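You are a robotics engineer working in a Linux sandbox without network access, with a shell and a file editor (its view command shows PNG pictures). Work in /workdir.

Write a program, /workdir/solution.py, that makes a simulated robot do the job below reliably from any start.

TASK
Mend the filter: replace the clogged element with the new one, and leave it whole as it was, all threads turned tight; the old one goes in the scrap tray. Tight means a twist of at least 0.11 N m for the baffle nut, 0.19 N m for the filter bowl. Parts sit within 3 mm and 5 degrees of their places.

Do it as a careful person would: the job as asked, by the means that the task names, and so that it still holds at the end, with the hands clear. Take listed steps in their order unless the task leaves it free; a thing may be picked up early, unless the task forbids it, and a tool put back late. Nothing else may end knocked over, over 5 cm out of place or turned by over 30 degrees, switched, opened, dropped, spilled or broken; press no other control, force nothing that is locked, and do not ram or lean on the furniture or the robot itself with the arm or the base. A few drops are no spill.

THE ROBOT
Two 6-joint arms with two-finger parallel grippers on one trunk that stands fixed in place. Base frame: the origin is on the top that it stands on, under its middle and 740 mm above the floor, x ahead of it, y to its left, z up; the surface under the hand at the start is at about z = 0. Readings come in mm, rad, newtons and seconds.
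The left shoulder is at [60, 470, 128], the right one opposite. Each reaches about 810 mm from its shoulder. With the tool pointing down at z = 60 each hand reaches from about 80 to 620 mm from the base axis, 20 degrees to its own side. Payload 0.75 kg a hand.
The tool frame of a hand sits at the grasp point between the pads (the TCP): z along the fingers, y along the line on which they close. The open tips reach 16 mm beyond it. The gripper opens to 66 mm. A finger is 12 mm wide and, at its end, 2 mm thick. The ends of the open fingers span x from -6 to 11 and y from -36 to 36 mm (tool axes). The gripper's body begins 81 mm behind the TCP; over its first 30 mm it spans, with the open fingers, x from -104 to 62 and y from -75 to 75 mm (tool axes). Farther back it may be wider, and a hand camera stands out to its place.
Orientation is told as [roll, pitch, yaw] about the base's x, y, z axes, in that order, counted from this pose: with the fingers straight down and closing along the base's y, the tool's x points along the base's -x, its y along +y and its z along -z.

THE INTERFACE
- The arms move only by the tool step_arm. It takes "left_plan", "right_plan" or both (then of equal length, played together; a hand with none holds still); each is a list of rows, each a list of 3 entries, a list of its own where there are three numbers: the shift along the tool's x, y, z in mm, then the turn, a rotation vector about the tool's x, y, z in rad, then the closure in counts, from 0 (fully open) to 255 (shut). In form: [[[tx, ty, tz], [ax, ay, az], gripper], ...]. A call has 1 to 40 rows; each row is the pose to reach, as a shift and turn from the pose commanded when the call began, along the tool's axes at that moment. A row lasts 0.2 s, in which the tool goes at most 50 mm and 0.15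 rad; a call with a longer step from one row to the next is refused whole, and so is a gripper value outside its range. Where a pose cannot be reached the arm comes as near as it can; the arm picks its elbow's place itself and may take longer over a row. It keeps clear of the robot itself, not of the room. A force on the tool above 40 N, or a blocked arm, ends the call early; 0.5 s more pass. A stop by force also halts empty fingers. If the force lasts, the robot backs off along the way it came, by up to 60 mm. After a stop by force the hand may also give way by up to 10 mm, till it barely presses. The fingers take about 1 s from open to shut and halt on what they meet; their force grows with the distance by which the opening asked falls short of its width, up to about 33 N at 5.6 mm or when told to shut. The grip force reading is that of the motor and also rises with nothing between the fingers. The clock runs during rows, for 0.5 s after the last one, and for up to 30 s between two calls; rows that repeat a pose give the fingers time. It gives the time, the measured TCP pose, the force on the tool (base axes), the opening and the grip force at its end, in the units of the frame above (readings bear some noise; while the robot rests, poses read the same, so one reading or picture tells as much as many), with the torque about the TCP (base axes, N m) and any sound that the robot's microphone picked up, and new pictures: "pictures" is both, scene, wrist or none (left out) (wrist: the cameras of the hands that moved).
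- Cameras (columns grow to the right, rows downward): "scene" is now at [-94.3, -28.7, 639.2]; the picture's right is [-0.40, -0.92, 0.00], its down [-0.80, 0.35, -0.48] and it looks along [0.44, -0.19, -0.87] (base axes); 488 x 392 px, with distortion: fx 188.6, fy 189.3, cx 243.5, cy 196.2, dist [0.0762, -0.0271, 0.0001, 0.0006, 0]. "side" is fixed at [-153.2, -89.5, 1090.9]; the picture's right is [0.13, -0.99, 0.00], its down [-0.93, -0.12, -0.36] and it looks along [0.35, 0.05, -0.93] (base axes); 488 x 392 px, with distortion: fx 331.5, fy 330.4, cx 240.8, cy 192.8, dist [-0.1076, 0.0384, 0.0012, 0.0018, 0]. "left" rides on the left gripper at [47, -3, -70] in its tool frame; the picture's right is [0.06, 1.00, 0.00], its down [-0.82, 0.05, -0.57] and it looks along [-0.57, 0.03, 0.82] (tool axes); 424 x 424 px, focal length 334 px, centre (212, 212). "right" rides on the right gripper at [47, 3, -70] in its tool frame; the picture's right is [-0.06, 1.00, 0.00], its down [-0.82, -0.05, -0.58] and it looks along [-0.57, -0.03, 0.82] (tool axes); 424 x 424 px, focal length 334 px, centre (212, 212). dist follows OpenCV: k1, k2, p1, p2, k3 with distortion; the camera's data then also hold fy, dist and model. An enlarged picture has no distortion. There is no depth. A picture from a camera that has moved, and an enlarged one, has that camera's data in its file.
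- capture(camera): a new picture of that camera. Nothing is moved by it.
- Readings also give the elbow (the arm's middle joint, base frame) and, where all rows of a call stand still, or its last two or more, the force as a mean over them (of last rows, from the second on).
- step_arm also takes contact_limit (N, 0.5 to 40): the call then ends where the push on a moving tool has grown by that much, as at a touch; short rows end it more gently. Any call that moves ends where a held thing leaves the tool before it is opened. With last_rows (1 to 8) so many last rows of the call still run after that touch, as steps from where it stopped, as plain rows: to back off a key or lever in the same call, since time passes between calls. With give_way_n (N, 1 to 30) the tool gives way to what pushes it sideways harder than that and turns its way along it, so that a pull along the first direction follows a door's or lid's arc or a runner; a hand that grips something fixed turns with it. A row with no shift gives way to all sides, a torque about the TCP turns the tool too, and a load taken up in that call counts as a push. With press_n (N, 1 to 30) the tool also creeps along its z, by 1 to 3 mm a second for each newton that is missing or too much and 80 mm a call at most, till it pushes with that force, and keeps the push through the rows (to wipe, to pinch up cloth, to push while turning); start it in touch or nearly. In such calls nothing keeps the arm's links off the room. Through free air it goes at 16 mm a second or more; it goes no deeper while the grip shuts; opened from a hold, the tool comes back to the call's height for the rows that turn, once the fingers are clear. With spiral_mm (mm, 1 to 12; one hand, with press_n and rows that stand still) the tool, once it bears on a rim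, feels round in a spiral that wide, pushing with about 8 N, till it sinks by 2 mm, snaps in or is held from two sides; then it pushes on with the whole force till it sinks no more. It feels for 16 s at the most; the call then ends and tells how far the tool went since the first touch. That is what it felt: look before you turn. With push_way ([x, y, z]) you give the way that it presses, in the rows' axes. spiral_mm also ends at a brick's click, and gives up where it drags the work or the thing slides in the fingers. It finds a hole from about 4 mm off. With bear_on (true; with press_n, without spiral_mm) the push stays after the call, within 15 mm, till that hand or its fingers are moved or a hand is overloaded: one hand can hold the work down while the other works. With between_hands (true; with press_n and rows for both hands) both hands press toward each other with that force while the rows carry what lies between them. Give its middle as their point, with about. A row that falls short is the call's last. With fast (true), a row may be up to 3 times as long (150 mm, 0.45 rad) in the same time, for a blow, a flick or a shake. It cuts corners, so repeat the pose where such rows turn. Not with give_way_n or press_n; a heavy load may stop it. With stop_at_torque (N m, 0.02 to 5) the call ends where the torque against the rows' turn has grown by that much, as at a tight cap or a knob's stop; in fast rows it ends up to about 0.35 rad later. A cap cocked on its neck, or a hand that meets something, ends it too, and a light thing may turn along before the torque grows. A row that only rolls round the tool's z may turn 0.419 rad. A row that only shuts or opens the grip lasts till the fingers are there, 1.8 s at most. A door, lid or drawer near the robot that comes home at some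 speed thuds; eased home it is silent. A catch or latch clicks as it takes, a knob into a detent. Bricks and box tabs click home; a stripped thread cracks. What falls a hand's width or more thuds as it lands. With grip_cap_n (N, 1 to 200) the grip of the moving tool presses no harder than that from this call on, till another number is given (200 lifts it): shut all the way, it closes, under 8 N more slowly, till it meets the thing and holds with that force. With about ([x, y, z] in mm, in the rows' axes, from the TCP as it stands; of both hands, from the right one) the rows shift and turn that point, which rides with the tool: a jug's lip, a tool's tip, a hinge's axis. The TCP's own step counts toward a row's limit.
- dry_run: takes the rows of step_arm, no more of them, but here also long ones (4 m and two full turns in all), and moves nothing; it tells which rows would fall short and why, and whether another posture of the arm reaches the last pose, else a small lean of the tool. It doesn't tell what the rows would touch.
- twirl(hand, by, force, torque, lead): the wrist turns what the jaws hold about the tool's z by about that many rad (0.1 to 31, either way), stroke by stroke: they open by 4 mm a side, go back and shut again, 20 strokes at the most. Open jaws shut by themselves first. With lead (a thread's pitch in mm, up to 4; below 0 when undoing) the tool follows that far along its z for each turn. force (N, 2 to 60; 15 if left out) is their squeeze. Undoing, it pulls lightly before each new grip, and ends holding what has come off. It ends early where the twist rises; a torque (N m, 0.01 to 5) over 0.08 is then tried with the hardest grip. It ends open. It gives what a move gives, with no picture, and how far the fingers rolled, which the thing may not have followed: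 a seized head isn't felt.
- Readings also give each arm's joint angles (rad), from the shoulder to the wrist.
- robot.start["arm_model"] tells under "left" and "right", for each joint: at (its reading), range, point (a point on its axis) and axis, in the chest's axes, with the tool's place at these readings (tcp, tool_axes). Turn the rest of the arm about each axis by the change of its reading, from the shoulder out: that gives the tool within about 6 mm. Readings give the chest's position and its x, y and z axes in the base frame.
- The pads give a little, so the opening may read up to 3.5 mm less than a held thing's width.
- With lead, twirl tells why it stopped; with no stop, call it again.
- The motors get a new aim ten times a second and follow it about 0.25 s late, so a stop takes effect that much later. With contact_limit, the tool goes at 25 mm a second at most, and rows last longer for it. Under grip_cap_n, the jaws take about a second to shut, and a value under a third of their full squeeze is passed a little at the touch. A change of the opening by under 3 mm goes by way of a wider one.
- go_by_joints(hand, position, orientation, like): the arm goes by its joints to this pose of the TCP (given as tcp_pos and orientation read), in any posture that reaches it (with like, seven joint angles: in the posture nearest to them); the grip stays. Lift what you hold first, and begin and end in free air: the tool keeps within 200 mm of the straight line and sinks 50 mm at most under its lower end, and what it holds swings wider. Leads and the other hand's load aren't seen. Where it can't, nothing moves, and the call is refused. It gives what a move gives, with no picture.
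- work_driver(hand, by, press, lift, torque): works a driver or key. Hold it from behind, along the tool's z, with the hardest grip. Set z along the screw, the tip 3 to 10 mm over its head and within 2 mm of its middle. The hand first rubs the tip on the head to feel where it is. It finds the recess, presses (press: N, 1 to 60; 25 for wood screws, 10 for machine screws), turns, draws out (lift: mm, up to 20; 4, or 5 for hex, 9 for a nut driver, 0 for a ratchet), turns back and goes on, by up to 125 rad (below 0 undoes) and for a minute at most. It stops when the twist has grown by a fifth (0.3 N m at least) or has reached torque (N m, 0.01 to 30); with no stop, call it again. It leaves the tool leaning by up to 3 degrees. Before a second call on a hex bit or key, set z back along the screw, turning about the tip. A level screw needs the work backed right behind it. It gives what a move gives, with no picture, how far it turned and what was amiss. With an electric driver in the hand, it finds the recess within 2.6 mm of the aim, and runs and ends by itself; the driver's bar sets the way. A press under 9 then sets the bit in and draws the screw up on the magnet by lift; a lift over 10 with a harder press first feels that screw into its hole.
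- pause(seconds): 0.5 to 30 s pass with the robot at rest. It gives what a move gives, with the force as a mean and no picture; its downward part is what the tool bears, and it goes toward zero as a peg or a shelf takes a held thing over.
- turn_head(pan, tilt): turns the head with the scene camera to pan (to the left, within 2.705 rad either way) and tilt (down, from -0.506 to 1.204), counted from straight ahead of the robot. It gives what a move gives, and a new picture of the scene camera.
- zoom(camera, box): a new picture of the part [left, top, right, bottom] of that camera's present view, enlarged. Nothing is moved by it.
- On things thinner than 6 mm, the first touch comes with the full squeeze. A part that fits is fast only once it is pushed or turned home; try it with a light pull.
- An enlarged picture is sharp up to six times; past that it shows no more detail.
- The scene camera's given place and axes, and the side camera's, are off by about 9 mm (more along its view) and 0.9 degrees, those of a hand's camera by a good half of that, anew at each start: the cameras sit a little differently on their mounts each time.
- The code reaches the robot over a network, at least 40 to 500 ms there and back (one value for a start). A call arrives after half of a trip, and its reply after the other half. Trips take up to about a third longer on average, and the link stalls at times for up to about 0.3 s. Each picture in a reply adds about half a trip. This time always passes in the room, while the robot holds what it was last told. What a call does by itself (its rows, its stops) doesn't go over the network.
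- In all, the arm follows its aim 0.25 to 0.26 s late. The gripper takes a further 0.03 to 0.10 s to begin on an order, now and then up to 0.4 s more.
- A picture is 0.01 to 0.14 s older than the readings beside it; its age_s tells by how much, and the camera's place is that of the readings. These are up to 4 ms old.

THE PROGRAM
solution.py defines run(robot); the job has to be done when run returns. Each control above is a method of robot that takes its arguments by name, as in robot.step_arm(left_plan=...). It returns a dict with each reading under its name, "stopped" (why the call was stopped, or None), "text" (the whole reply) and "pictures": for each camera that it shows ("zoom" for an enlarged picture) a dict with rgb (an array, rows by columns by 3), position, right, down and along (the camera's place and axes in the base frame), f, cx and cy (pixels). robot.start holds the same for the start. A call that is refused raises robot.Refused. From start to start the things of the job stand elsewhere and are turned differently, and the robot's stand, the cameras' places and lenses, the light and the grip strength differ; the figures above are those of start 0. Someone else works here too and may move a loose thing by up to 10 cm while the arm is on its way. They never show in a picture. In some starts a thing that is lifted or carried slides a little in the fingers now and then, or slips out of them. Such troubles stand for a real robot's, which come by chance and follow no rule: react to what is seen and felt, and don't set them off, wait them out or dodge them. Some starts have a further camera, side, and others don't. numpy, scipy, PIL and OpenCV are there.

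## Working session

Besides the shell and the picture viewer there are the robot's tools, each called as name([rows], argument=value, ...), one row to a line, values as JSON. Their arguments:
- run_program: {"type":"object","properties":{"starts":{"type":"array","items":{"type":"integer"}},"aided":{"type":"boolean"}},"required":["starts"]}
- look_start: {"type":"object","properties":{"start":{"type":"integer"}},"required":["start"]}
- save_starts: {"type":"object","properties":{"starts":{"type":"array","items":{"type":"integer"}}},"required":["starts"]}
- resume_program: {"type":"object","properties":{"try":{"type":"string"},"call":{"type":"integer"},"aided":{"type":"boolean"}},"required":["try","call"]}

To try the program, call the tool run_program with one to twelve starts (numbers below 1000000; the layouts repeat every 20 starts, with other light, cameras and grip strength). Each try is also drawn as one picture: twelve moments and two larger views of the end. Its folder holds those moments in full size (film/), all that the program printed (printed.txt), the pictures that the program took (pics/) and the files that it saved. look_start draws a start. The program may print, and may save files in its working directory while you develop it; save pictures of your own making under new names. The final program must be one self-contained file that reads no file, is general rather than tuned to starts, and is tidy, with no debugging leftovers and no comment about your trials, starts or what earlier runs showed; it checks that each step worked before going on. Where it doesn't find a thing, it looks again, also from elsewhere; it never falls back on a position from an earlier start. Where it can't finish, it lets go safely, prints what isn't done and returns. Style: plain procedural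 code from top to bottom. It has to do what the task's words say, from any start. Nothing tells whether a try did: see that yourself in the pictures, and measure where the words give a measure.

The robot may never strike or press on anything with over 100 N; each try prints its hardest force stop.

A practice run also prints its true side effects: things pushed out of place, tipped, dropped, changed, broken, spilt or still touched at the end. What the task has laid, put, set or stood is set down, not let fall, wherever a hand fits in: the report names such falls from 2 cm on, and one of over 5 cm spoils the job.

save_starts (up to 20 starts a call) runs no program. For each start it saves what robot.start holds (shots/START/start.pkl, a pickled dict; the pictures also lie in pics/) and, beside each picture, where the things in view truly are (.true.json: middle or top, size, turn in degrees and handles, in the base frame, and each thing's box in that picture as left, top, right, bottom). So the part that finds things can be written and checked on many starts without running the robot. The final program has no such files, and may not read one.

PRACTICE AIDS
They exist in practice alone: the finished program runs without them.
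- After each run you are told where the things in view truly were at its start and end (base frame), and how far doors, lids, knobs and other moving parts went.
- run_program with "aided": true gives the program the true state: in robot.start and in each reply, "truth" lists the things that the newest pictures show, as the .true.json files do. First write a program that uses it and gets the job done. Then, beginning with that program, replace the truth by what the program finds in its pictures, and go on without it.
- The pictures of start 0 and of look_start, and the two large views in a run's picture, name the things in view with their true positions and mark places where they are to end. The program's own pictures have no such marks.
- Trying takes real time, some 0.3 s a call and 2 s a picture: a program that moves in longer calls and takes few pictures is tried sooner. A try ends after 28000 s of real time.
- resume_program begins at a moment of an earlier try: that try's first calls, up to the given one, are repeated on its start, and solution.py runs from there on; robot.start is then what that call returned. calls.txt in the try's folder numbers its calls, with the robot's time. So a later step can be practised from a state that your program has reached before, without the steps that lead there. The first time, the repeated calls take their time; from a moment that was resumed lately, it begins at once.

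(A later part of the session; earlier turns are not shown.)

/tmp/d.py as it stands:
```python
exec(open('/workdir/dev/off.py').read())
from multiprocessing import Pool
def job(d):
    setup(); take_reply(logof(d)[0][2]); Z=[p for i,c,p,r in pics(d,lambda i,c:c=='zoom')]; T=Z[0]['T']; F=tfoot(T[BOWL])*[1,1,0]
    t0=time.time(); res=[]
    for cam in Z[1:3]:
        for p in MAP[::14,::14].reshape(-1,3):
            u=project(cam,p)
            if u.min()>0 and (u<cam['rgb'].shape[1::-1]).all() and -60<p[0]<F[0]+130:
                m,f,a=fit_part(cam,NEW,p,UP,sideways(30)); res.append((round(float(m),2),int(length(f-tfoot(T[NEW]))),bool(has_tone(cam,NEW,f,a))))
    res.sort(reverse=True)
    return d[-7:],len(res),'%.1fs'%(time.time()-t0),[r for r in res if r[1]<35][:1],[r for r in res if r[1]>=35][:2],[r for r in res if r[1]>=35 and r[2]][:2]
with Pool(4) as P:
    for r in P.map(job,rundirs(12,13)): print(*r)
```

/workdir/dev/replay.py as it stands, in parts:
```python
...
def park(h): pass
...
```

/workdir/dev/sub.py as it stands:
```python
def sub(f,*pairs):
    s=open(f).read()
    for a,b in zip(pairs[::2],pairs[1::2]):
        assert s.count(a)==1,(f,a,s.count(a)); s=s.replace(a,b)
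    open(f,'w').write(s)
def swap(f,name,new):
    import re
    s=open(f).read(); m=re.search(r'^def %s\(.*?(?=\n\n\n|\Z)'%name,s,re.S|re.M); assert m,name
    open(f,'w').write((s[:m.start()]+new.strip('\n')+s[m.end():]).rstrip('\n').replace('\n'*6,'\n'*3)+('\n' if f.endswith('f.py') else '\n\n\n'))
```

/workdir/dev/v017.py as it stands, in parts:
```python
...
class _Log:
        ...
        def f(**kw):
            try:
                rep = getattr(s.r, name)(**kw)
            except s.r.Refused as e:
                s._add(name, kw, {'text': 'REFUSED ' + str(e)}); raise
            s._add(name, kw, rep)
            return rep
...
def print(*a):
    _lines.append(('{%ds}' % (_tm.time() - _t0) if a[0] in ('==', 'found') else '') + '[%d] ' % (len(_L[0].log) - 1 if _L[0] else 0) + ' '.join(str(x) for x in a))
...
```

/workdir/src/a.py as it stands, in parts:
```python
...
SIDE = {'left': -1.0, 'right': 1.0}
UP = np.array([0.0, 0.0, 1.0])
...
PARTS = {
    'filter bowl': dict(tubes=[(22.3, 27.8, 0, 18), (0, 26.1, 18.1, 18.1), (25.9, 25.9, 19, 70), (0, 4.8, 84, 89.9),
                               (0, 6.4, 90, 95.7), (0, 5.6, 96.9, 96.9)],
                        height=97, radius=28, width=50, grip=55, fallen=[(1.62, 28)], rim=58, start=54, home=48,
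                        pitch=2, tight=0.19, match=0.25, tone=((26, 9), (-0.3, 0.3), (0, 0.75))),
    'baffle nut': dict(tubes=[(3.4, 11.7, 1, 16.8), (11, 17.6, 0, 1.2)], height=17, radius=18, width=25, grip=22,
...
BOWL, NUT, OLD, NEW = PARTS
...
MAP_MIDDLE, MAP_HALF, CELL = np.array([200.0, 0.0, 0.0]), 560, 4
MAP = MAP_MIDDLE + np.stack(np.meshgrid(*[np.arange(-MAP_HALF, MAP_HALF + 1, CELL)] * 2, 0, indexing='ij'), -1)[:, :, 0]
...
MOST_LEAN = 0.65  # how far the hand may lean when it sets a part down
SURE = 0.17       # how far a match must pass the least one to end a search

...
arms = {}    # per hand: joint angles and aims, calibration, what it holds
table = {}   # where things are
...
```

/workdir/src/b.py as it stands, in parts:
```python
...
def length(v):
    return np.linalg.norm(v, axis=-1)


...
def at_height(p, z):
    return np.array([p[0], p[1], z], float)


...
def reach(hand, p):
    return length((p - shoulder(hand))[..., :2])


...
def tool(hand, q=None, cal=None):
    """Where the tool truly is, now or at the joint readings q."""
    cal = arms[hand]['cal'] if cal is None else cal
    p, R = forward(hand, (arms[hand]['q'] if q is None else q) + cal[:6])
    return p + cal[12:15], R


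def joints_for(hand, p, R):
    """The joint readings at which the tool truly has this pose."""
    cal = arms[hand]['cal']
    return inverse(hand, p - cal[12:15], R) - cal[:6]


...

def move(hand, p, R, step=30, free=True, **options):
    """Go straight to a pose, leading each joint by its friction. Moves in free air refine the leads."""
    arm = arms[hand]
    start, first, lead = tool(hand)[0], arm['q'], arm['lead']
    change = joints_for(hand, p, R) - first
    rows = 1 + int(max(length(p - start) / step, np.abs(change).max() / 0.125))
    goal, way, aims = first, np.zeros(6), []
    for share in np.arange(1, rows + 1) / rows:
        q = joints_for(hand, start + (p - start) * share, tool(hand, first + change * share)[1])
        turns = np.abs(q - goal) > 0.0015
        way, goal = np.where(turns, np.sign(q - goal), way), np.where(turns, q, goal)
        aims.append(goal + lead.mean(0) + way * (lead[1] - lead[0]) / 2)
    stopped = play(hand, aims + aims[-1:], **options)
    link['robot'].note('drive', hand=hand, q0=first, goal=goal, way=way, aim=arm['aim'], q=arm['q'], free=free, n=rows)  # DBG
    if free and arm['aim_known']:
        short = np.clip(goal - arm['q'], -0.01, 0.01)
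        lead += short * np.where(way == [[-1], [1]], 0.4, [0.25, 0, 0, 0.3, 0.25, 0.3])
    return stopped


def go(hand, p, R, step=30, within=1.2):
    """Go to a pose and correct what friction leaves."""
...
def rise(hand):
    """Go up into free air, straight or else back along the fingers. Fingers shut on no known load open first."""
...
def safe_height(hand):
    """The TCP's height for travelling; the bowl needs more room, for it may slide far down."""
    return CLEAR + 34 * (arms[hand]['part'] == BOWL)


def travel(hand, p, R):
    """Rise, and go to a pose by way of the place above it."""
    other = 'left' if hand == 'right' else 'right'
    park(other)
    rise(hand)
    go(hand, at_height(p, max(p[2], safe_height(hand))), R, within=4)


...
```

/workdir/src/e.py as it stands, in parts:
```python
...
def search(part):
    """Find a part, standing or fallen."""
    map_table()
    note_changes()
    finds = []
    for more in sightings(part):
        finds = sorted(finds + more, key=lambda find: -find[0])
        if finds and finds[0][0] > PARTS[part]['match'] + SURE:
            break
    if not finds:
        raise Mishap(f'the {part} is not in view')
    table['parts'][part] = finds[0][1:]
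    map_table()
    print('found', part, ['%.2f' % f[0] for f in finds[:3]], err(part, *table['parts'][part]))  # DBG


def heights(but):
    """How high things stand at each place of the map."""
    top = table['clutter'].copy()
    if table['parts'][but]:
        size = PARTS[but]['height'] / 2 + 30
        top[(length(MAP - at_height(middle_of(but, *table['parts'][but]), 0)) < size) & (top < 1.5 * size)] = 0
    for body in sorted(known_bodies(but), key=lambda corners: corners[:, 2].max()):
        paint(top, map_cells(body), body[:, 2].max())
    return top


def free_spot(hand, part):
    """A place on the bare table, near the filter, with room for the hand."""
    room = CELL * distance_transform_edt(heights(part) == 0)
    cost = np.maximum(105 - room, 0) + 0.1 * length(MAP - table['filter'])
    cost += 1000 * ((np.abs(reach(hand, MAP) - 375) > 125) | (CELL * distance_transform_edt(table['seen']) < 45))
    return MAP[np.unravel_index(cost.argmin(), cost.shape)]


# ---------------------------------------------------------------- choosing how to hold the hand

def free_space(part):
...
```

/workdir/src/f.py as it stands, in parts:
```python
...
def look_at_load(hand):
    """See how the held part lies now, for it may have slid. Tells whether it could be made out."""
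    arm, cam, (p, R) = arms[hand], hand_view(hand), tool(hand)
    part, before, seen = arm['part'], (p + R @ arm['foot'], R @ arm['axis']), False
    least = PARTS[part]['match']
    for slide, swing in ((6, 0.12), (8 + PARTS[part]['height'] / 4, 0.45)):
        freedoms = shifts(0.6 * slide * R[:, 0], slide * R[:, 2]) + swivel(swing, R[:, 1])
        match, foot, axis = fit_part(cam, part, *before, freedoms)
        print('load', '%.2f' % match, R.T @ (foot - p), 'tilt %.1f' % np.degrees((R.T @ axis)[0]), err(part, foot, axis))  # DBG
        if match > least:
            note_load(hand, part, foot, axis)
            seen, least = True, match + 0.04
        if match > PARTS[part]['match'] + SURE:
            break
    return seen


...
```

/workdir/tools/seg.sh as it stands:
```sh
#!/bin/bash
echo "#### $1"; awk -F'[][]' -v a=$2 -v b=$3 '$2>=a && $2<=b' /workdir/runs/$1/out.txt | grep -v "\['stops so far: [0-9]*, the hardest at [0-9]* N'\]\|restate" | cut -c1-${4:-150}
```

```bash
cd /workdir; cat src/c.py src/d.py; cat tools/build.sh; cat dev/drop.py; cat dev/sub.py
```

```text
# ---------------------------------------------------------------- cameras

def camera_axes(cam):
    return np.array([cam['right'], cam['down'], cam['along']]).T


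def placed(cam, p, R):
    return dict(cam, position=p, right=R[:, 0], down=R[:, 1], along=R[:, 2])


def project(cam, points):
    """Columns and rows of points in a picture."""
    d = (np.asarray(points, float) - cam['position']) @ camera_axes(cam)
    x, y = (d[..., k] / np.maximum(d[..., 2], 1) for k in (0, 1))
    if 'dist' in cam:
        r2 = np.minimum(x * x + y * y, 3)
        gain = 1 + cam['dist'][0] * r2 + cam['dist'][1] * r2 * r2
        x, y = x * gain, y * gain
    return np.array([cam['cx'] + cam['f'] * x, cam['cy'] + cam.get('fy', cam['f']) * y])


def in_view(cam, p):
    pixel = project(cam, p)
    return pixel.min() > 7 and (pixel + 7 < cam['rgb'].shape[1::-1]).all()


def plan_view(cam, middle, half, z, scale):
    """The picture laid on the level z: rows run along x, columns along y, scale pixels to the mm."""
    steps = np.arange(-half, half + 1e-6, 1 / scale)
    x, y = np.meshgrid(middle[0] + steps, middle[1] + steps, indexing='ij')
    u, v = project(cam, np.stack([x, y, np.full_like(x, z)], -1)).astype(np.float32)
    return cv2.remap(cam['rgb'], u, v, cv2.INTER_CUBIC).astype(np.float32)


def shrunk(cam, scale):
    rgb = cv2.resize(cam['rgb'], None, fx=scale, fy=scale, interpolation=cv2.INTER_AREA)
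    cx, cy = ((cam[name] + 0.5) * scale - 0.5 for name in ('cx', 'cy'))
    return placed(dict(rgb=rgb, f=cam['f'] * scale, cx=cx, cy=cy), cam['position'], camera_axes(cam))


def head_view(p, times):
    """An enlarged picture of the head camera around a place."""
    cam = table['head']
    size = np.array(cam['rgb'].shape[1::-1])
    box = np.round(size / times)
    corner = np.clip(np.round(project(cam, p) - box / 2), 0, size - box)
    return link['robot'].zoom(camera='scene', box=[int(v) for v in (*corner, *(corner + box))])['pictures']['zoom']


def camera_mount(hand, cal):
    s = SIDE[hand]
    axes = np.array([[-s * 0.0597, 0.9982, 0], [-0.8167, -s * 0.0488, -0.5751], [-0.574, -s * 0.0344, 0.8181]]).T
    return np.array([47.2, s * 2.8, -70.2]) + cal[6:9], turn(cal[9:12]) @ turn(turn_vector(axes))


def hand_camera(hand, picture, q=None, cal=None):
    """A hand camera's picture with the place where the camera truly is."""
    cal = arms[hand]['cal'] if cal is None else cal
    p, R = tool(hand, q, cal)
    offset, axes = camera_mount(hand, cal)
    return placed(picture, p + R @ offset, R @ axes)


def hand_view(hand):
    return hand_camera(hand, link['robot'].capture(camera=hand)['pictures'][hand])


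# ---------------------------------------------------------------- calibration on the base plate

def ring_match(image, inner, outer, scale):
    """How much each pixel's surroundings look like a bright ring."""
    half = int(round((outer + 1.8) * scale))
    steps = np.arange(-half, half + 1) / scale
    radius = np.hypot(*np.meshgrid(steps, steps))
    ring = np.clip(outer + 0.5 - radius, 0, 1) * np.clip(radius - inner + 0.5, 0, 1)
    ring = cv2.GaussianBlur(ring.astype(np.float32), (0, 0), 0.8)
    return np.pad(cv2.matchTemplate(image, ring, cv2.TM_CCOEFF_NORMED), half)


def summit(a, b, c):
    return np.clip((a - c) / (2 * (a - 2 * b + c) - 1e-9), -1, 1)


def find_screws(cam, middle, yaws, slack):
    """The plate's corner screws that a picture shows, as {index: place}."""
    scale, half = 2.5, 2 * (42 + slack // 2)
    match = ring_match(plan_view(cam, middle, half, SCREWS[0, 2], scale)[:, :, 2], 1.6, 4.1, scale)
    near = cv2.dilate(np.clip(match, 0.3, 1), np.ones((7, 7)))
    centre, k = int(half * scale), int(slack * scale)
    best, pattern = 0, None
    for size in np.arange(0.92, 1.09, 0.02):
        for yaw in yaws:
            cells = np.round((SCREWS @ turn(yaw * UP).T)[:, :2] * size * scale).astype(int) + centre
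            total = sum(near[i - k:i + k + 1, j - k:j + k + 1] for i, j in cells)
            if total.max() > best:
                best, pattern = total.max(), cells + np.unravel_index(total.argmax(), total.shape) - k
    found = {}
    for n, cell in enumerate(pattern):
        window = match[cell[0] - 5:cell[0] + 6, cell[1] - 5:cell[1] + 6]
        i, j = cell - 5 + np.unravel_index(window.argmax(), window.shape)
        fine = np.array([i + summit(*match[i - 1:i + 2, j]), j + summit(*match[i, j - 1:j + 2])])
        p = np.r_[middle[:2] + (fine - centre) / scale, SCREWS[0, 2]]
        if match[i, j] > 0.55 and in_view(cam, p):
            found[n] = p
    return found


def find_knob(cam):
    """The middle of the bowl's brass knob in a close picture, if it shows near where it should."""
    red, green, blue = cam['rgb'].astype(np.float32).transpose(2, 0, 1)
    brass = np.uint8((np.minimum(red, 1.3 * green) - blue) / (red + 15) > 0.3)
    brass = cv2.morphologyEx(brass, cv2.MORPH_OPEN, cv2.getStructuringElement(cv2.MORPH_ELLIPSE, (15, 15)))
    middles = cv2.connectedComponentsWithStats(brass)[3][1:]
    off = length(middles - project(cam, table['filter'] + KNOB))
    return middles[off.argmin()] if len(off) and off.min() < 55 else None


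def find_fingertips(pictures):
    """The four corners of the fingertips: the fingers are what stays dark in all pictures."""
    brightest = np.max([cv2.GaussianBlur(p['rgb'].max(2), (0, 0), 0.6) for p in pictures], 0).astype(np.float32)
    corners = []
    for inward, left in ((1, 0), (-1, 212)):
        half = cv2.resize(brightest[80:260, left:left + 212], None, fx=4, fy=4, interpolation=cv2.INTER_CUBIC)
        dark = half < (np.percentile(half, 8) + np.percentile(half, 60)) / 2
        _, labels, stats, _ = cv2.connectedComponentsWithStats(np.uint8(dark))
        v, u = np.nonzero(labels == 1 + np.argmax(stats[1:, cv2.CC_STAT_AREA]))
        for du, dv in ((0.7 * inward, -0.7), (inward, 0.12)):
            along = u * du + v * dv
            tip = along > along.max() - 1.5
            corners.append([u[tip].mean() / 4 - 0.375 + left, v[tip].mean() / 4 - 0.375 + 80])
    return np.array(corners)


def calibration_errors(cal, hand, views, fingertips):
    errors = [cal / CALIBRATION_SPREAD]
    for cam, q, points, pixels in views:
        marks = table['filter'] + points @ turn((table['yaw'] + cal[15]) * UP).T
        blur = np.where(points[:, 2:] > SCREWS[0, 2], 1.0, 0.4)
        errors.append(((project(hand_camera(hand, cam, q, cal), marks).T - pixels) / blur).ravel())
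    if fingertips is not None:
        side = reading(hand, 'opening') / 2 + 0.25
        corners = [[x, y, 16] for y in (-side, side) for x in (8.6, -1.3)]
        errors.append((project(placed(views[0][0], *camera_mount(hand, cal)), corners).T - fingertips).ravel() / 0.5)
    return np.concatenate(errors)


def calibrate(hand):
    """Look at the closed filter from nine sides, and fit the arm's joint offsets and its camera's mount."""
    arm, middle, views = arms[hand], table['filter'], []
    arm['cal'] = np.zeros(16)
    ahead = heading(hand, middle)
    least_lean = np.arcsin(np.clip((reach(hand, middle) - 490) / 350, 0, 0.6))
    for yaw, lean, off, z in ((0, 0, 60, 205), (-1.1, 0, 30, 195), (-2.1, 0, 25, 190), (0, 0, 25, 185),
                              (1.1, 0, 25, 190), (2.1, 0, 25, 190), (1.2, 0.45, 30, 185), (0, 0.5, 60, 175),
                              (0.3, 0, 20, 180)):
        back = turn(flat(ahead - np.pi / 2) * max(lean, least_lean))
        p = middle + 40 * UP + back @ ((z - 40) * UP - off * flat(ahead + yaw))
        (move if views else travel)(hand, at_height(p, z), back @ down(ahead + yaw))
        cam = hand_view(hand)
        screws = find_screws(cam, middle, table['yaw'] + np.arange(-0.2, 0.21, 0.02), 20 if views else 60)
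        points, pixels = [SCREWS[k] for k in screws], [project(cam, s) for s in screws.values()]
        knob = find_knob(cam) if views else None
        if knob is not None:
            points, pixels = points + [KNOB], pixels + [knob]
        views.append((cam, arm['q'], np.reshape(points, (-1, 3)), np.reshape(pixels, (-1, 2))))
        fingertips = find_fingertips([view[0] for view in views]) if len(views) > 3 else None
        for loss in ('soft_l1', 'cauchy'):
            fit = least_squares(calibration_errors, arm['cal'], x_scale=CALIBRATION_SPREAD, loss=loss, f_scale=3,
                                args=(hand, views, fingertips))
            arm['cal'] = fit.x
    print('cal', hand, [len(v[2]) for v in views], round(np.sqrt(np.mean(fit.fun ** 2)), 2), (np.abs(fit.fun) < 3).sum(), (np.abs(fit.fun) > 3).sum(), (arm['cal'] * np.where(CALIBRATION_SPREAD < 1, 1000, 1)).round(1))  # DBG
    link['robot'].note('cal', hand=hand, cal=arm['cal'])  # DBG
    agree = np.abs(fit.fun[len(CALIBRATION_SPREAD):]) < 3
    if agree.sum() < 36 or agree.mean() < 0.8:
        arm['cal'] = np.zeros(16)
        raise Mishap(f'the {hand} camera did not see the base plate well')


# ---------------------------------------------------------------- finding parts by their outlines

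def edge_maps(cam):
    """How clear an edge each pixel lies on (0 to 1), for twelve directions of the edge."""
    if 'edges' not in cam:
        image = cv2.GaussianBlur(np.log(cam['rgb'].astype(np.float32) + 30), (0, 0), 1.0)
        du, dv = cv2.Sobel(image, -1, 1, 0) / 8, cv2.Sobel(image, -1, 0, 1) / 8
        maps = []
        for c, s, _ in map(flat, np.arange(12) * np.pi / 12):
            across = np.maximum(length(dv * c - du * s) - 1.5 * length(du * c + dv * s), 0)
            maps.append(across / (across + 0.04))
        cam['edges'] = np.float32(maps)
    return cam['edges']


def outline(cam, part, foot, axis):
    """Points on the edges of a part that the camera sees, and the direction of the edge at each (0 to 11)."""
    tubes = PARTS[part]['tubes']
    side = unit(np.cross(axis, cam['position'] - foot))
    front = np.cross(side, axis)
    points, tangents = [], []
    for inner, outer, low, high in tubes:
        for radius, z in ((r, z) for r in (inner, outer) if r and inner < outer for z in (low, high)):
            angles = np.linspace(0, 2 * np.pi, int(24 + 2 * radius), endpoint=False)[:, None]
            out = np.cos(angles) * front + np.sin(angles) * side
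            points.append(foot + z * axis + radius * out)
            tangents.append(np.cross(axis, out))
        graze = np.arccos(min(1, outer / max((cam['position'] - foot) @ front, 1)))
        seen_length = (high - low) * length(np.cross(axis, unit(cam['position'] - foot)))
        heights = np.linspace(low, high, int(seen_length / 1.2))[:, None]
        for angle in (-graze, graze):
            points.append(foot + heights * axis + outer * (np.cos(angle) * front + np.sin(angle) * side))
            tangents.append(axis + 0 * heights)
    points, tangents = np.vstack(points), np.vstack(tangents)
    rays = points - foot + np.arange(0, 50, 0.5)[:, None, None] * unit(cam['position'] - points)
    z, r = rays @ axis, np.hypot(rays @ front, rays @ side)
    hidden = np.any([(r > a + 0.05) & (r < b - 0.05) & (z > c - 0.01) & (z < d + 0.01) for a, b, c, d in tubes], (0, 1))
    points, tangents = points[~hidden], tangents[~hidden]
    du, dv = project(cam, points + 0.1 * tangents) - project(cam, points)
    return points, np.round(np.arctan2(dv, du) * 12 / np.pi) % 12


def fit_part(cam, part, foot, axis, freedoms, hopeless=0):
    """Fit a part's outline near a guess; gives the match (0 to 1), the foot and the axis.

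    Each freedom is the farthest shift (3 numbers) and turn about the grip (3 numbers) to try either way.
    """
    maps, freedoms = edge_maps(cam), np.array(freedoms, float)
    pixel = length(foot - cam['position']) / cam['f']
    spans = (length(freedoms[:, :3]) + 0.6 * PARTS[part]['height'] * length(freedoms[:, 3:])) / pixel
    freedoms = freedoms / spans[:, None]
    for stride in (1.5, 0.6, 0.25, 0.1):
        points, directions = outline(cam, part, foot, axis)
        every = 1 + len(points) // 110 if stride > 1 else 1
        points, directions = points[::every], directions[::every]
        counts = np.ceil(spans / stride) if stride > 1 else [4] * len(spans)
        grid = np.meshgrid(*[np.arange(-n, n + 1) * stride for n in counts])
        twists = np.stack(grid, -1).reshape(-1, len(spans)) @ freedoms
        pivot = foot + PARTS[part]['grip'] * axis
        scores = []
        for some in np.array_split(twists, len(twists) // 2000 + 1):
            turns = Rotation.from_rotvec(-some[:, 3:]).as_matrix()
            u, v = project(cam, (points - pivot) @ turns + (pivot + some[:, None, :3]))
            scores.append(map_coordinates(maps, [directions + 0 * u, v, u], order=int(stride < 1), cval=0.2).mean(1))
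        scores = np.concatenate(scores)
        best = twists[scores.argmax()]
        axis = turn(best[3:]) @ axis
        foot = pivot + best[:3] - PARTS[part]['grip'] * axis
        if scores.max() < hopeless:
            break
    return scores.max(), foot, axis


def shifts(*vectors):
    return [[*v, 0, 0, 0] for v in vectors]


def sideways(span):
    return shifts([span, 0, 0], [0, span, 0])


def swivel(span, about=UP):
    return [[0, 0, 0, *(span * about)]]


def tilts(cam, foot, axis):
    side = unit(np.cross(axis, cam['position'] - foot))
    return swivel(0.17, side) + swivel(0.17, np.cross(axis, side))


def balanced(cam):
    """A picture's colours as shares of the table's colour."""
    return (cam['rgb'] + np.float32(5)) / np.percentile(cam['rgb'], 65, (0, 1)).astype(np.float32)


def has_tone(cam, part, foot, axis):
    """Whether the colour at this place is that of the part."""
    (radius, z), warmth, lightness = PARTS[part]['tone']
    side = unit(np.cross(axis, cam['position'] - foot))
    u, v = project(cam, [foot + z * axis + radius * turn(a * axis) @ side for a in np.arange(0, 6.2, 0.4)])
    channels = balanced(cam).transpose(2, 0, 1)
    red, green, blue = [np.median(map_coordinates(channel, [v, u], order=1, cval=1)) for channel in channels]
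    link['tone'] = (round(float(np.log(red / blue)), 2), round(float(green), 2))  # DBG
    return warmth[0] < np.log(red / blue) < warmth[1] and lightness[0] < green < lightness[1] and red < 1.7 * green


#!/bin/bash
cd /workdir; tools/mk.sh src/*.py dev/dbg.py "$@"
_move = move; _drop = {}
def move(hand, p, R, *a, **k):
    part = arms[hand]['part']
    if 'rng' not in _drop:
        _drop['rng'] = rng = np.random.default_rng(int(abs(link['robot'].start['right_tcp_pos'][0]) * 10) + SEED)
        _drop['todo'] = [('lay_aside', BOWL), ('lay_aside', NUT), ('scrap', OLD), ('install', NEW), ('install', NUT), ('install', BOWL)]
        _drop['todo'] = list({*[_drop['todo'][i] for i in rng.choice(6, NDROP, replace=False)], *ALSO})
    at, axes = tool(hand); key = (link.get('step'), part)
    if key in _drop['todo'] and length(p - at) > 50 and (_drop['rng'].random() < 0.3 or length((p - at)[:2]) > 50):
        _drop['todo'].remove(key); s = _drop['rng'].uniform(0.2, 0.9)
        _move(hand, at + s * (p - at), axes, *a, **k)
        arms[hand]['part'] = None; jaws(hand, 60); print('DROP', part, tool(hand)[0] - table['filter']); jaws(hand, 0); link['robot'].pause(seconds=2); print('DROP ->', tr(part)); arms[hand]['part'] = part
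        play(hand, [arms[hand]['aim']])
    return _move(hand, p, R, *a, **k)
def sub(f,*pairs):
    s=open(f).read()
    for a,b in zip(pairs[::2],pairs[1::2]):
        assert s.count(a)==1,(f,a,s.count(a)); s=s.replace(a,b)
    open(f,'w').write(s)
def swap(f,name,new):
    import re
    s=open(f).read(); m=re.search(r'^def %s\(.*?(?=\n\n\n|\Z)'%name,s,re.S|re.M); assert m,name
    open(f,'w').write((s[:m.start()]+new.strip('\n')+s[m.end():]).rstrip('\n').replace('\n'*6,'\n'*3)+('\n' if f.endswith('f.py') else '\n\n\n'))
```

```bash
cd /workdir; ls; ls runs 2>/dev/null | tail -30; cat dev/dbg.py; cat dev/log.py; cat dev/off.py
```

```text
__pycache__
dev
keep
pics
runs
shots
solution.py
src
start0
tools
020_start206
020_start207
020_start208
020_start209
020_start210
020_start211
021_start212
021_start213
021_start214
021_start215
021_start216
021_start217
021_start218
021_start219
021_start223
021_start229
021_start233
021_start237
022_start212
022_start213
022_start215
022_start300
022_start302
022_start304
022_start305
022_start307
022_start308
022_start314
022_start318
022_start319
RESUME = None
def dbg_reply(r):
    extra = [l[:150] for l in r['text'].split('\n') if not l.startswith(('left_', 'right_', 't:', 'chest', 'head pan', 'left joints', 'right joints', 'stops so far'))]
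    if extra and 'torque grew' not in extra[0]: print('   >>', extra)
def truth(r=None):
    out = {}
    for name, kw, d in link['robot'].log:
        out.update({t['name']: t for t in d.get('truth', []) if 'centre' in t})
        if 'F0' not in link and BOWL in out: link['F0'] = np.array(out[BOWL]['centre']) * [1, 1, 0]
    return out
def tr(name):
    t = truth().get(name)
    return (t['centre'][:2], t['yaw'], t['tilt'], t['foot_top_z'][0]) if t else ''
def err(part, foot, axis):
    t = truth().get(part)
    return 'err %s tilt %d' % ((foot + axis * PARTS[part]['height'] / 2 - table['filter'] + link['F0'] - t['centre']).round(1), t['tilt']) if t else ''
def show(h, tag='', name=None):
    r = link['reply']; p, R = tool(h)
    print(tag, 'p', (p - table['filter']).round(1), 'Fz', r[h + '_contact_force'][2], 'Tz', r[h + '_ft_torque'][2], 'op', r[h + '_opening'], r[h + '_grasp_force'], tr(name) if tag.startswith('seat') else '')
def dbg_state(name, arguments):
    import copy; link['step'] = name
    truth(); link['robot'].note('state', step=(name, arguments), arms=copy.deepcopy(arms), table=copy.deepcopy({k: v for k, v in table.items()}), F0=link.get('F0'))
def dbg_resume(steps):
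    if not RESUME: return steps
    import pickle, zlib, base64
    st = pickle.loads(zlib.decompress(base64.b64decode(RESUME))); arms.update(st['arms']); table.update(st['table'])
    if st['F0'] is not None: link['F0'] = st['F0']
    while (steps[0][1].__name__, tuple(steps[0][2:])) != st['step']: steps.pop(0)
    return steps
BREAKAWAY = False
def dbg_breakaway(hand, part, first):
    if not BREAKAWAY: return
    y0 = tr(part)
    grip_on_filter(hand, part, PARTS[part]['home'], first - 1)
    tw = []
    for k in range(8): nudge(hand, 5, -0.012); tw.append((reading(hand, 'ft_torque')[2], tr(part)[1]))
    for k in range(7): nudge(hand, 5, -0.1); tw.append((reading(hand, 'ft_torque')[2], tr(part)[1]))
    print('breakaway', y0[1], tw)
    nudge(hand, 5, 0.35); tighten(hand, part)

# ---- development logging wrapper ----
import pickle as _pk, traceback as _tb, builtins as _bi
class _Log:
    def __init__(s, robot):
        s.r = robot; s.start = robot.start; s.Refused = robot.Refused; s.log = []
        s._add('start', {}, robot.start)
    def _add(s, name, kw, rep):
        d = {k: v for k, v in rep.items() if k != 'pictures'}
        d['pictures'] = {c: {k: v for k, v in p.items() if k != 'rgb'} for c, p in rep.get('pictures', {}).items()}
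        s.log.append((name, kw, d))
    def note(s, tag, **kw):
        s.log[-1][2].setdefault('notes', []).append((tag, kw))
    def __getattr__(s, name):
        def f(**kw):
            try:
                rep = getattr(s.r, name)(**kw)
            except s.r.Refused as e:
                s._add(name, kw, {'text': 'REFUSED ' + str(e)}); raise
            s._add(name, kw, rep)
            return rep
        return f
import time as _tm
_t0 = _tm.time()
_lines = []
_L = [None]
def print(*a):
    _lines.append(('{%ds}' % (_tm.time() - _t0) if a[0] in ('==', 'found') else '') + '[%d] ' % (len(_L[0].log) - 1 if _L[0] else 0) + ' '.join(str(x) for x in a))
_run = run
def run(robot):
    import numpy
    numpy.set_printoptions(precision=2, suppress=True, linewidth=160)
    L = _L[0] = _Log(robot)
    try:
        _run(L)
    except Exception:
        print(_tb.format_exc())
    _pk.dump(L.log, open('log.pkl', 'wb'))
    open('out.txt', 'w').write('\n'.join(_lines) + '\n')
    _bi.print(('\n'.join(_lines[-1:]))[-120:])
import pickle,glob,json,sys,os,time
for f in sorted(glob.glob('/workdir/src/*.py')): exec(compile(''.join(l if '# DBG' not in l else '\n' for l in open(f)),f,'exec'))
np.set_printoptions(precision=2,suppress=True,linewidth=170)
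def rundir(n): return n if isinstance(n,str) else glob.glob('/workdir/runs/%03d_*'%n)[0] if isinstance(n,int) else glob.glob('/workdir/runs/%03d_start%d'%n)[0]
def rundirs(*ns): return [d for n in ns for d in sorted(glob.glob('/workdir/runs/%03d_*'%n),key=lambda d:int(d.split('start')[1].split('_')[0]))]
def logof(n): return pickle.load(open(rundir(n)+'/log.pkl','rb'))
class Lazy(dict):
    pass
def pics(n,only=None):
    L=logof(n); out=[]; files={}
    for f in sorted(glob.glob(rundir(n)+'/pics/*.png'),key=lambda f:int(f.split('/')[-1].split('_')[0])): files.setdefault(f.split('_')[-1][:-4],[]).append(f)
    last=None;T={}
    for i,(name,kw,r) in enumerate(L):
        if 'left_tcp_pos' in r: last=r
        T=dict(T,**{t['name']:t for t in r.get('truth',[]) if 'centre' in t})
        for c,p in r['pictures'].items():
            p=dict(p); f=files[c].pop(0); p['file']=f; p['kw']=kw; p['T']=T
            if only is None or only(i,c): p['rgb']=cv2.imread(f)[:,:,::-1].copy(); out.append((i,c,p,last))
    return out
def notes(n,tag): return [(i,kw) for i,(_,_,r) in enumerate(logof(n)) for t,kw in r.get('notes',[]) if t==tag]
def setup(n=None):
    for h in SIDE: arms[h]=dict(cal=np.zeros(16),views=[],load=None,lead=FRICTION_LEAD.copy(),grip=0)
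    if n is not None:
        st=logof(n)[0][2]; take_reply(st)
        for h in SIDE:
            c=st['pictures'][h]; p,R=tool(h); arms[h]['mount']=(R.T@(c['position']-p),turn(turn_vector(R.T@camera_axes(c))))
        for i,k in notes(n,'cal'): arms[k.get('hand',k.get('h'))]['cal']=k['cal']
def sheet(tiles,cols,out='/tmp/m.png'):
    h=max(t.shape[0] for t in tiles);w=max(t.shape[1] for t in tiles)
    M=np.zeros((h*((len(tiles)+cols-1)//cols),w*cols,3),np.uint8)
    for k,t in enumerate(tiles):
        t=np.clip(t,0,255).astype(np.uint8); t=t if t.ndim==3 else t[...,None]
        M[k//cols*h:k//cols*h+t.shape[0],k%cols*w:k%cols*w+t.shape[1]]=t
    cv2.imwrite(out,M[:,:,::-1])
def label(im,s): im=np.ascontiguousarray(np.clip(im,0,255).astype(np.uint8)); cv2.putText(im,str(s),(2,12),0,0.42,(255,255,0),1); return im
def draw(cam,part,foot,axis,s='',size=200,g=0.7):
    pts,_=outline(cam,part,foot,axis); uv=project(cam,pts).T; c=(uv.max(0)+uv.min(0))/2; w=np.ptp(uv,axis=0).max()*1.35; k=size/w
    M=np.array([[k,0,size/2-k*c[0]],[0,k,size/2-k*c[1]]]); im=cv2.warpAffine((255*(cam['rgb']/255.)**g).astype(np.uint8),M,(size,size),flags=cv2.INTER_CUBIC)
    for p in np.round(uv*k+M[:,2]).astype(int): im[p[1],p[0]]=(0,255,0)
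    return label(im,s)
def tfoot(t): return np.array([*t['centre'][:2],t['foot_top_z'][0]],float)
def camat(d,i):
    setup()
    for _,k in notes(d,'cal'): arms[k['hand']]['cal']=k['cal']
    (j,c,p,r),=pics(d,lambda j,c:j==i); take_reply(r); k=notes(d,'filter')[0][1]; table['filter'],table['yaw']=k['F'],k['yaw']
    return hand_camera(c,p)
```

```bash
cd /workdir; cp -r src keep/src022b; cat > /tmp/ed.py <<'EOF'
exec(open('/workdir/dev/sub.py').read())
sub('src/b.py',
'''def move(hand, p, R, step=30, free=True, **options):
    """Go straight to a pose, leading each joint by its friction. Moves in free air refine the leads."""
    arm = arms[hand]
    start, first, lead = tool(hand)[0], arm['q'], arm['lead']
    change = joints_for(hand, p, R) - first
    rows = 1 + int(max(length(p - start) / step, np.abs(change).max() / 0.125))
    goal, way, aims = first, np.zeros(6), []
    for share in np.arange(1, rows + 1) / rows:
        q = joints_for(hand, start + (p - start) * share, tool(hand, first + change * share)[1])
''',
'''def route(hand, p, R, step, bow):
    """The poses on the way to a pose; the way is straight but for the bow, by which its middle is shifted."""
    start, first = tool(hand)[0], arms[hand]['q']
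    change = joints_for(hand, p, R) - first
    rows = 1 + int(max((length(p - start) + 2 * length(bow)) / step, np.abs(change).max() / 0.125))
    return [(start + (p - start) * share + bow * np.sin(np.pi * share), tool(hand, first + change * share)[1])
            for share in np.arange(1, rows + 1) / rows]


def move(hand, p, R, step=30, free=True, bow=0 * UP, **options):
    """Go to a pose, leading each joint by its friction. Moves in free air refine the leads."""
    arm = arms[hand]
    first = arm['q']  # DBG
    lead, goal, way, aims = arm['lead'], arm['q'], np.zeros(6), []
    for pose in route(hand, p, R, step, bow):
        q = joints_for(hand, *pose)
''',
'''    """Rise, and go to a pose by way of the place above it."""
    other = 'left' if hand == 'right' else 'right'
    park(other)
    rise(hand)
    go(hand, at_height(p, max(p[2], safe_height(hand))), R, within=4)
''',
'''    """Rise, and go to the place above a pose, round whatever is known to be in the way."""
    park('left' if hand == 'right' else 'right')
    rise(hand)
    above = at_height(p, max(p[2], safe_height(hand)))
    if 'clutter' in table and length(above - tool(hand)[0]) > 120:
        move(hand, above, R, bow=best_bow(hand, above, R))
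    go(hand, above, R, within=4)
''')
sub('src/e.py',
'''    if table['parts'][but]:
''','''    if table['parts'].get(but):
''',
'''        if finds and finds[0][0] > PARTS[part]['match'] + SURE:''','''        if finds and finds[0][0] > SURE:''')
swap('src/e.py','free_spot','''
def free_spot(hand, part):
    """A roomy place on the bare table, near where a part belongs and within reach of the hand that serves there."""
    goal = table['tray'][0] if part == OLD else table['filter']
    server = min(SIDE, key=lambda either: reach(either, goal))
    room = CELL * distance_transform_edt(heights(part) == 0)
    cost = np.maximum(105 - room, 0) + 0.1 * length(MAP - goal) + (part == OLD) * np.maximum(reach(server, MAP) - 570, 0)
    cost += 1000 * ((np.abs(reach(hand, MAP) - 375) > 125) | (CELL * distance_transform_edt(table['seen']) < 45))
    return MAP[np.unravel_index(cost.argmin(), cost.shape)]
''')
sub('src/a.py',"SURE = 0.17       # how far a match must pass the least one to end a search","SURE = 0.54       # the match that ends a search")
sub('src/f.py',"        if match > PARTS[part]['match'] + SURE:","        if match > PARTS[part]['match'] + 0.17:")
EOF
python /tmp/ed.py; cat dev/replay.py; tools/seg.sh 022_start304 0 2000 170 | grep -n -E "DROP|grasp|Mishap|found|==|>>" | head -60
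```

```text
# replay logged head-camera searches offline: python dev/replay.py k n runs...
import sys
exec(open('/workdir/dev/off.py').read())
cv2.setNumThreads(1)
class Stop(Exception): pass
class Fake:
    def zoom(s,camera,box):
        Z=[p for _,c,p,_ in P if c=='zoom' and abs((p['kw']['box'][2]-p['kw']['box'][0])-(box[2]-box[0]))<25]
        return dict(pictures=dict(zoom=min(Z,key=lambda p:length(np.subtract(p['kw']['box'],box)))))
    def capture(s,camera): return dict(pictures=dict(scene=[p for _,c,p,_ in P if c=='scene'][0]))
def park(h): pass
def travel(*a): raise Stop
link['robot']=Fake(); n=0
for d in rundirs(*map(int,sys.argv[3:])):
    L=logof(d); st=notes(d,'state'); done=set()
    for i,k in notes(d,'change'):
        s=[s for j,s in st if j<=i][-1]; part=s['step'][1][0]; end=next((j for j in range(i+1,len(L)) if L[j][0]!='zoom'),len(L))
        T={t['name']:t for _,_,r in L[:end] for t in r.get('truth',[]) if 'centre' in t}; t=T[part]; key=(part,tuple(np.round(np.array(t['centre'])/5)))
        if key in done or (part==NEW and t['tilt']==0 and t['centre'][2]>0 and i%5): continue
        done.add(key); n+=1
        if n%int(sys.argv[2])!=int(sys.argv[1]): continue
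        P=pics(d,lambda j,c:i-1<=j<end); arms.update(s['arms']); table.clear(); table.update(s['table']); table['parts'][part]=None; table['misses']=[]
        t0=time.time(); map_table(); note_changes(); finds=[]; c=np.array(t['centre'])+table['filter']-s['F0']
        try:
            for more in sightings(part):
                finds+=more
                if finds and max(f[0] for f in finds)>PARTS[part]['match']+SURE: break
        except Stop: pass
        good=[f for f in finds if length(middle_of(part,*f[1:])-c)<20]; bad=[f for f in finds if length(middle_of(part,*f[1:])-c)>=20]
        print(d[-12:].strip('s/'),i,part[:5],t['tilt'],int(c[2]),'good %.2f bad %.2f'%(max([f[0] for f in good],default=0),max([f[0] for f in bad],default=0)),'%ds'%(time.time()-t0),flush=True)
2:{1s}[1] == survey () 1.1
4:{18s}[10] == calibrate ('right',) 13.0
6:{57s}[29] == calibrate ('left',) 46.2
8:{99s}[53] == map_table () 86.3
9:{105s}[56] == lay_aside ('filter bowl',) 92.2
17:{236s}[129] == lay_aside ('baffle nut',) 245.0
24:{423s}[240] == scrap ('clogged element',) 497.1
25:[240] grasp clogged element ['0.06 right -0.0 0.0', '0.14 right -0.0 0.2']
34:{463s}[273] == install ('new element',) 547.5
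35:{469s}[279] found new element ['0.77'] err [-2.5  5.6  0. ] tilt 0
36:[279] grasp new element ['0.16 left 0.3 0.0', '0.19 left 0.3 0.2']
40:[284] Mishap: the new element is no longer at [246. 202.   0.].
41:{477s}[284] == install ('new element',) 558.8
42:{491s}[293] found new element ['0.76'] err [-4.   6.6  0. ] tilt 0
43:[293] grasp new element ['0.16 left 0.3 0.0', '0.19 left 0.3 0.2']
47:[304]    >> ['heard: thud']
48:[304] DROP new element [ 48.2  164.86 181.37]
49:[306] DROP -> ([220.0, 163.0], 59.0, 0, 0.0)
50:[307] Mishap: the new element slipped out of the fingers.
51:{513s}[307] == install ('new element',) 593.8
52:{523s}[316] found new element ['0.77'] err [-2.1  4.6  0. ] tilt 0
53:[316] grasp new element ['0.10 left -0.0 0.0', '0.20 left -0.0 -0.2']
63:{579s}[366] == install ('baffle nut',) 665.9
64:[366] grasp baffle nut ['0.10 left -0.0 0.0', '0.18 left -0.0 0.2']
76:{798s}[492] == install ('filter bowl',) 933.0
77:[492] grasp filter bowl ['0.10 left -0.0 0.0', '0.18 left -0.0 0.2']
81:[504]    >> ['heard: thud']
82:[504] DROP filter bowl [-37.85 130.08 213.75]
83:[506] DROP -> ([350.0, 157.0], 166.0, 93, -7.0)
84:[507] Mishap: the filter bowl slipped out of the fingers.
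85:{827s}[507] == install ('filter bowl',) 959.7
86:{929s}[528] found filter bowl ['0.51', '0.51'] err [ 0.3  6.8 -1.4] tilt 93
87:[528] grasp filter bowl ['6.28 right 0.2 0.7', '6.94 left 2.1 0.0']
91:[540]    >> ['stopped in row 4 (right hand): the force on the tool passed its limit at 40 N (the readings are from after the stop); the commanded pose is now the me']
92:[540] Mishap: stopped in row 4 (right hand): the force on the tool passed its limit at 40 N (the readings are from after the stop); the commanded pose is now the measured
93:{980s}[540] == install ('filter bowl',) 1031.6
104:[582] Mishap: the right hand did not get to its place.
105:{1074s}[582] == install ('filter bowl',) 1095.8
110:[597] Mishap: the right hand did not get to its place.
111:{1119s}[597] == install ('filter bowl',) 1121.9
117:[616] Mishap: the right hand did not get to its place.
118:{1173s}[616] == withdraw ('left',) 1151.5
119:{1173s}[616] == withdraw ('right',) 1151.5
125:[641] Mishap: the filter bowl is no longer at [   9. -172.    0.].
126:{1215s}[641] == withdraw ('right',) 1190.3
```

```bash
cd /workdir; python - <<'EOF'
import glob,re,collections
import numpy as np
S=collections.defaultdict(list)
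for f in glob.glob('runs/02[012]_*/out.txt'):
    part=None
    for l in open(f):
        m=re.search(r"== \w+ \('([\w ]+)',\)",l)
        if m: part=m.group(1)
        m=re.search(r"\] (load|see [\w ]+?|found [\w ]+?) \[?'?(0\.\d\d)",l)
        if m: S[(part,m.group(1).split()[0])].append(float(m.group(2)))
for k,v in sorted(S.items()): print(k,len(v),np.percentile(v,[0,2,10,25,50,90]).round(2))
EOF
grep -h "grasp " runs/02[012]_*/out.txt | awk '{for(i=1;i<=NF;i++) if($i ~ /^\[.[0-9]+\./){gsub(/[\[\x27]/,"",$i); print $i, $3}}' | sort -n | awk '{printf "%s:%s ", $1, substr($2,1,3)}' | fold -w 200 | tail -8
```

```text
('baffle nut', 'found') 13 [0.55 0.55 0.59 0.74 0.78 0.79]
('baffle nut', 'load') 181 [0.46 0.47 0.63 0.65 0.68 0.71]
('baffle nut', 'see') 246 [0.02 0.52 0.63 0.66 0.69 0.78]
('clogged element', 'found') 2 [0.7  0.7  0.7  0.71 0.72 0.74]
('clogged element', 'load') 68 [0.61 0.61 0.63 0.65 0.67 0.71]
('clogged element', 'see') 148 [0.61 0.64 0.67 0.68 0.71 0.76]
('filter bowl', 'found') 14 [0.38 0.39 0.4  0.42 0.46 0.5 ]
('filter bowl', 'load') 193 [0.21 0.35 0.4  0.44 0.53 0.58]
('filter bowl', 'see') 245 [0.01 0.25 0.38 0.42 0.47 0.52]
('new element', 'found') 45 [0.48 0.48 0.52 0.67 0.72 0.77]
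('new element', 'load') 103 [0.51 0.55 0.59 0.62 0.64 0.69]
('new element', 'see') 175 [0.06 0.3  0.49 0.56 0.65 0.79]
('right', 'load') 2 [0.43 0.43 0.43 0.43 0.44 0.44]
('right', 'see') 1 [0.19 0.19 0.19 0.19 0.19 0.19]
06:clo 0.06:clo 0.06:clo 0.06:clo 0.06:clo 0.07:baf 0.07:clo 0.07:clo 0.07:fil 0.08:baf 0.08:baf 0.08:baf 0.08:baf 0.08:clo 0.08:clo 0.08:clo 0.08:fil 0.08:fil 0.08:fil 0.08:fil 0.08:new 0.09:baf 0.09
:baf 0.09:baf 0.09:baf 0.09:baf 0.09:baf 0.09:baf 0.09:baf 0.09:baf 0.09:baf 0.09:baf 0.09:baf 0.09:baf 0.09:fil 0.09:fil 0.09:fil 0.09:fil 0.09:fil 0.09:fil 0.09:fil 0.09:fil 0.09:fil 0.09:fil 0.09:f
il 0.09:fil 0.09:fil 0.09:new 0.09:new 0.09:new 0.09:new 0.09:new 0.09:new 0.09:new 0.09:new 0.09:new 0.10:baf 0.10:baf 0.10:baf 0.10:baf 0.10:baf 0.10:baf 0.10:baf 0.10:baf 0.10:baf 0.10:baf 0.10:baf
 0.10:baf 0.10:baf 0.10:fil 0.10:fil 0.10:fil 0.10:fil 0.10:fil 0.10:fil 0.10:fil 0.10:fil 0.10:fil 0.10:fil 0.10:fil 0.10:fil 0.10:fil 0.10:fil 0.10:new 0.10:new 0.10:new 0.10:new 0.10:new 0.10:new 0
.10:new 0.10:new 0.10:new 0.10:new 0.11:baf 0.13:new 0.13:new 0.14:clo 0.14:clo 0.14:clo 0.14:new 0.15:clo 0.15:clo 0.15:clo 0.15:clo 0.15:clo 0.15:fil 0.15:new 0.16:baf 0.16:clo 0.16:clo 0.16:clo 0.1
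6:clo 0.16:clo 0.16:new 0.16:new 0.17:clo 0.17:clo 0.17:clo 0.17:clo 0.17:clo 0.17:new 0.19:baf 0.19:baf 0.19:fil 0.19:fil 0.19:fil 0.19:new 0.20:baf 0.20:baf 0.20:new 0.20:new 0.21:fil 0.22:new 0.22:
new 0.23:clo 0.24:clo 0.24:clo 0.24:clo 0.24:clo 0.24:clo 0.24:clo 0.24:clo 0.25:baf 0.25:new 0.28:new 0.29:baf 0.29:fil 0.29:new 0.29:new 0.32:new 0.33:new 0.34:fil 0.35:new 0.41:new 0.46:new 0.46:ne
w 0.46:new 0.48:new 0.53:new 1.65:new 1.84:fil 1.99:new 2.25:new 2.25:new 2.43:new 3.74:fil 5.00:fil 6.25:fil 6.25:new 6.28:fil 6.40:fil 6.40:fil 6.97:fil 16.41:fil 16.41:fil 
```

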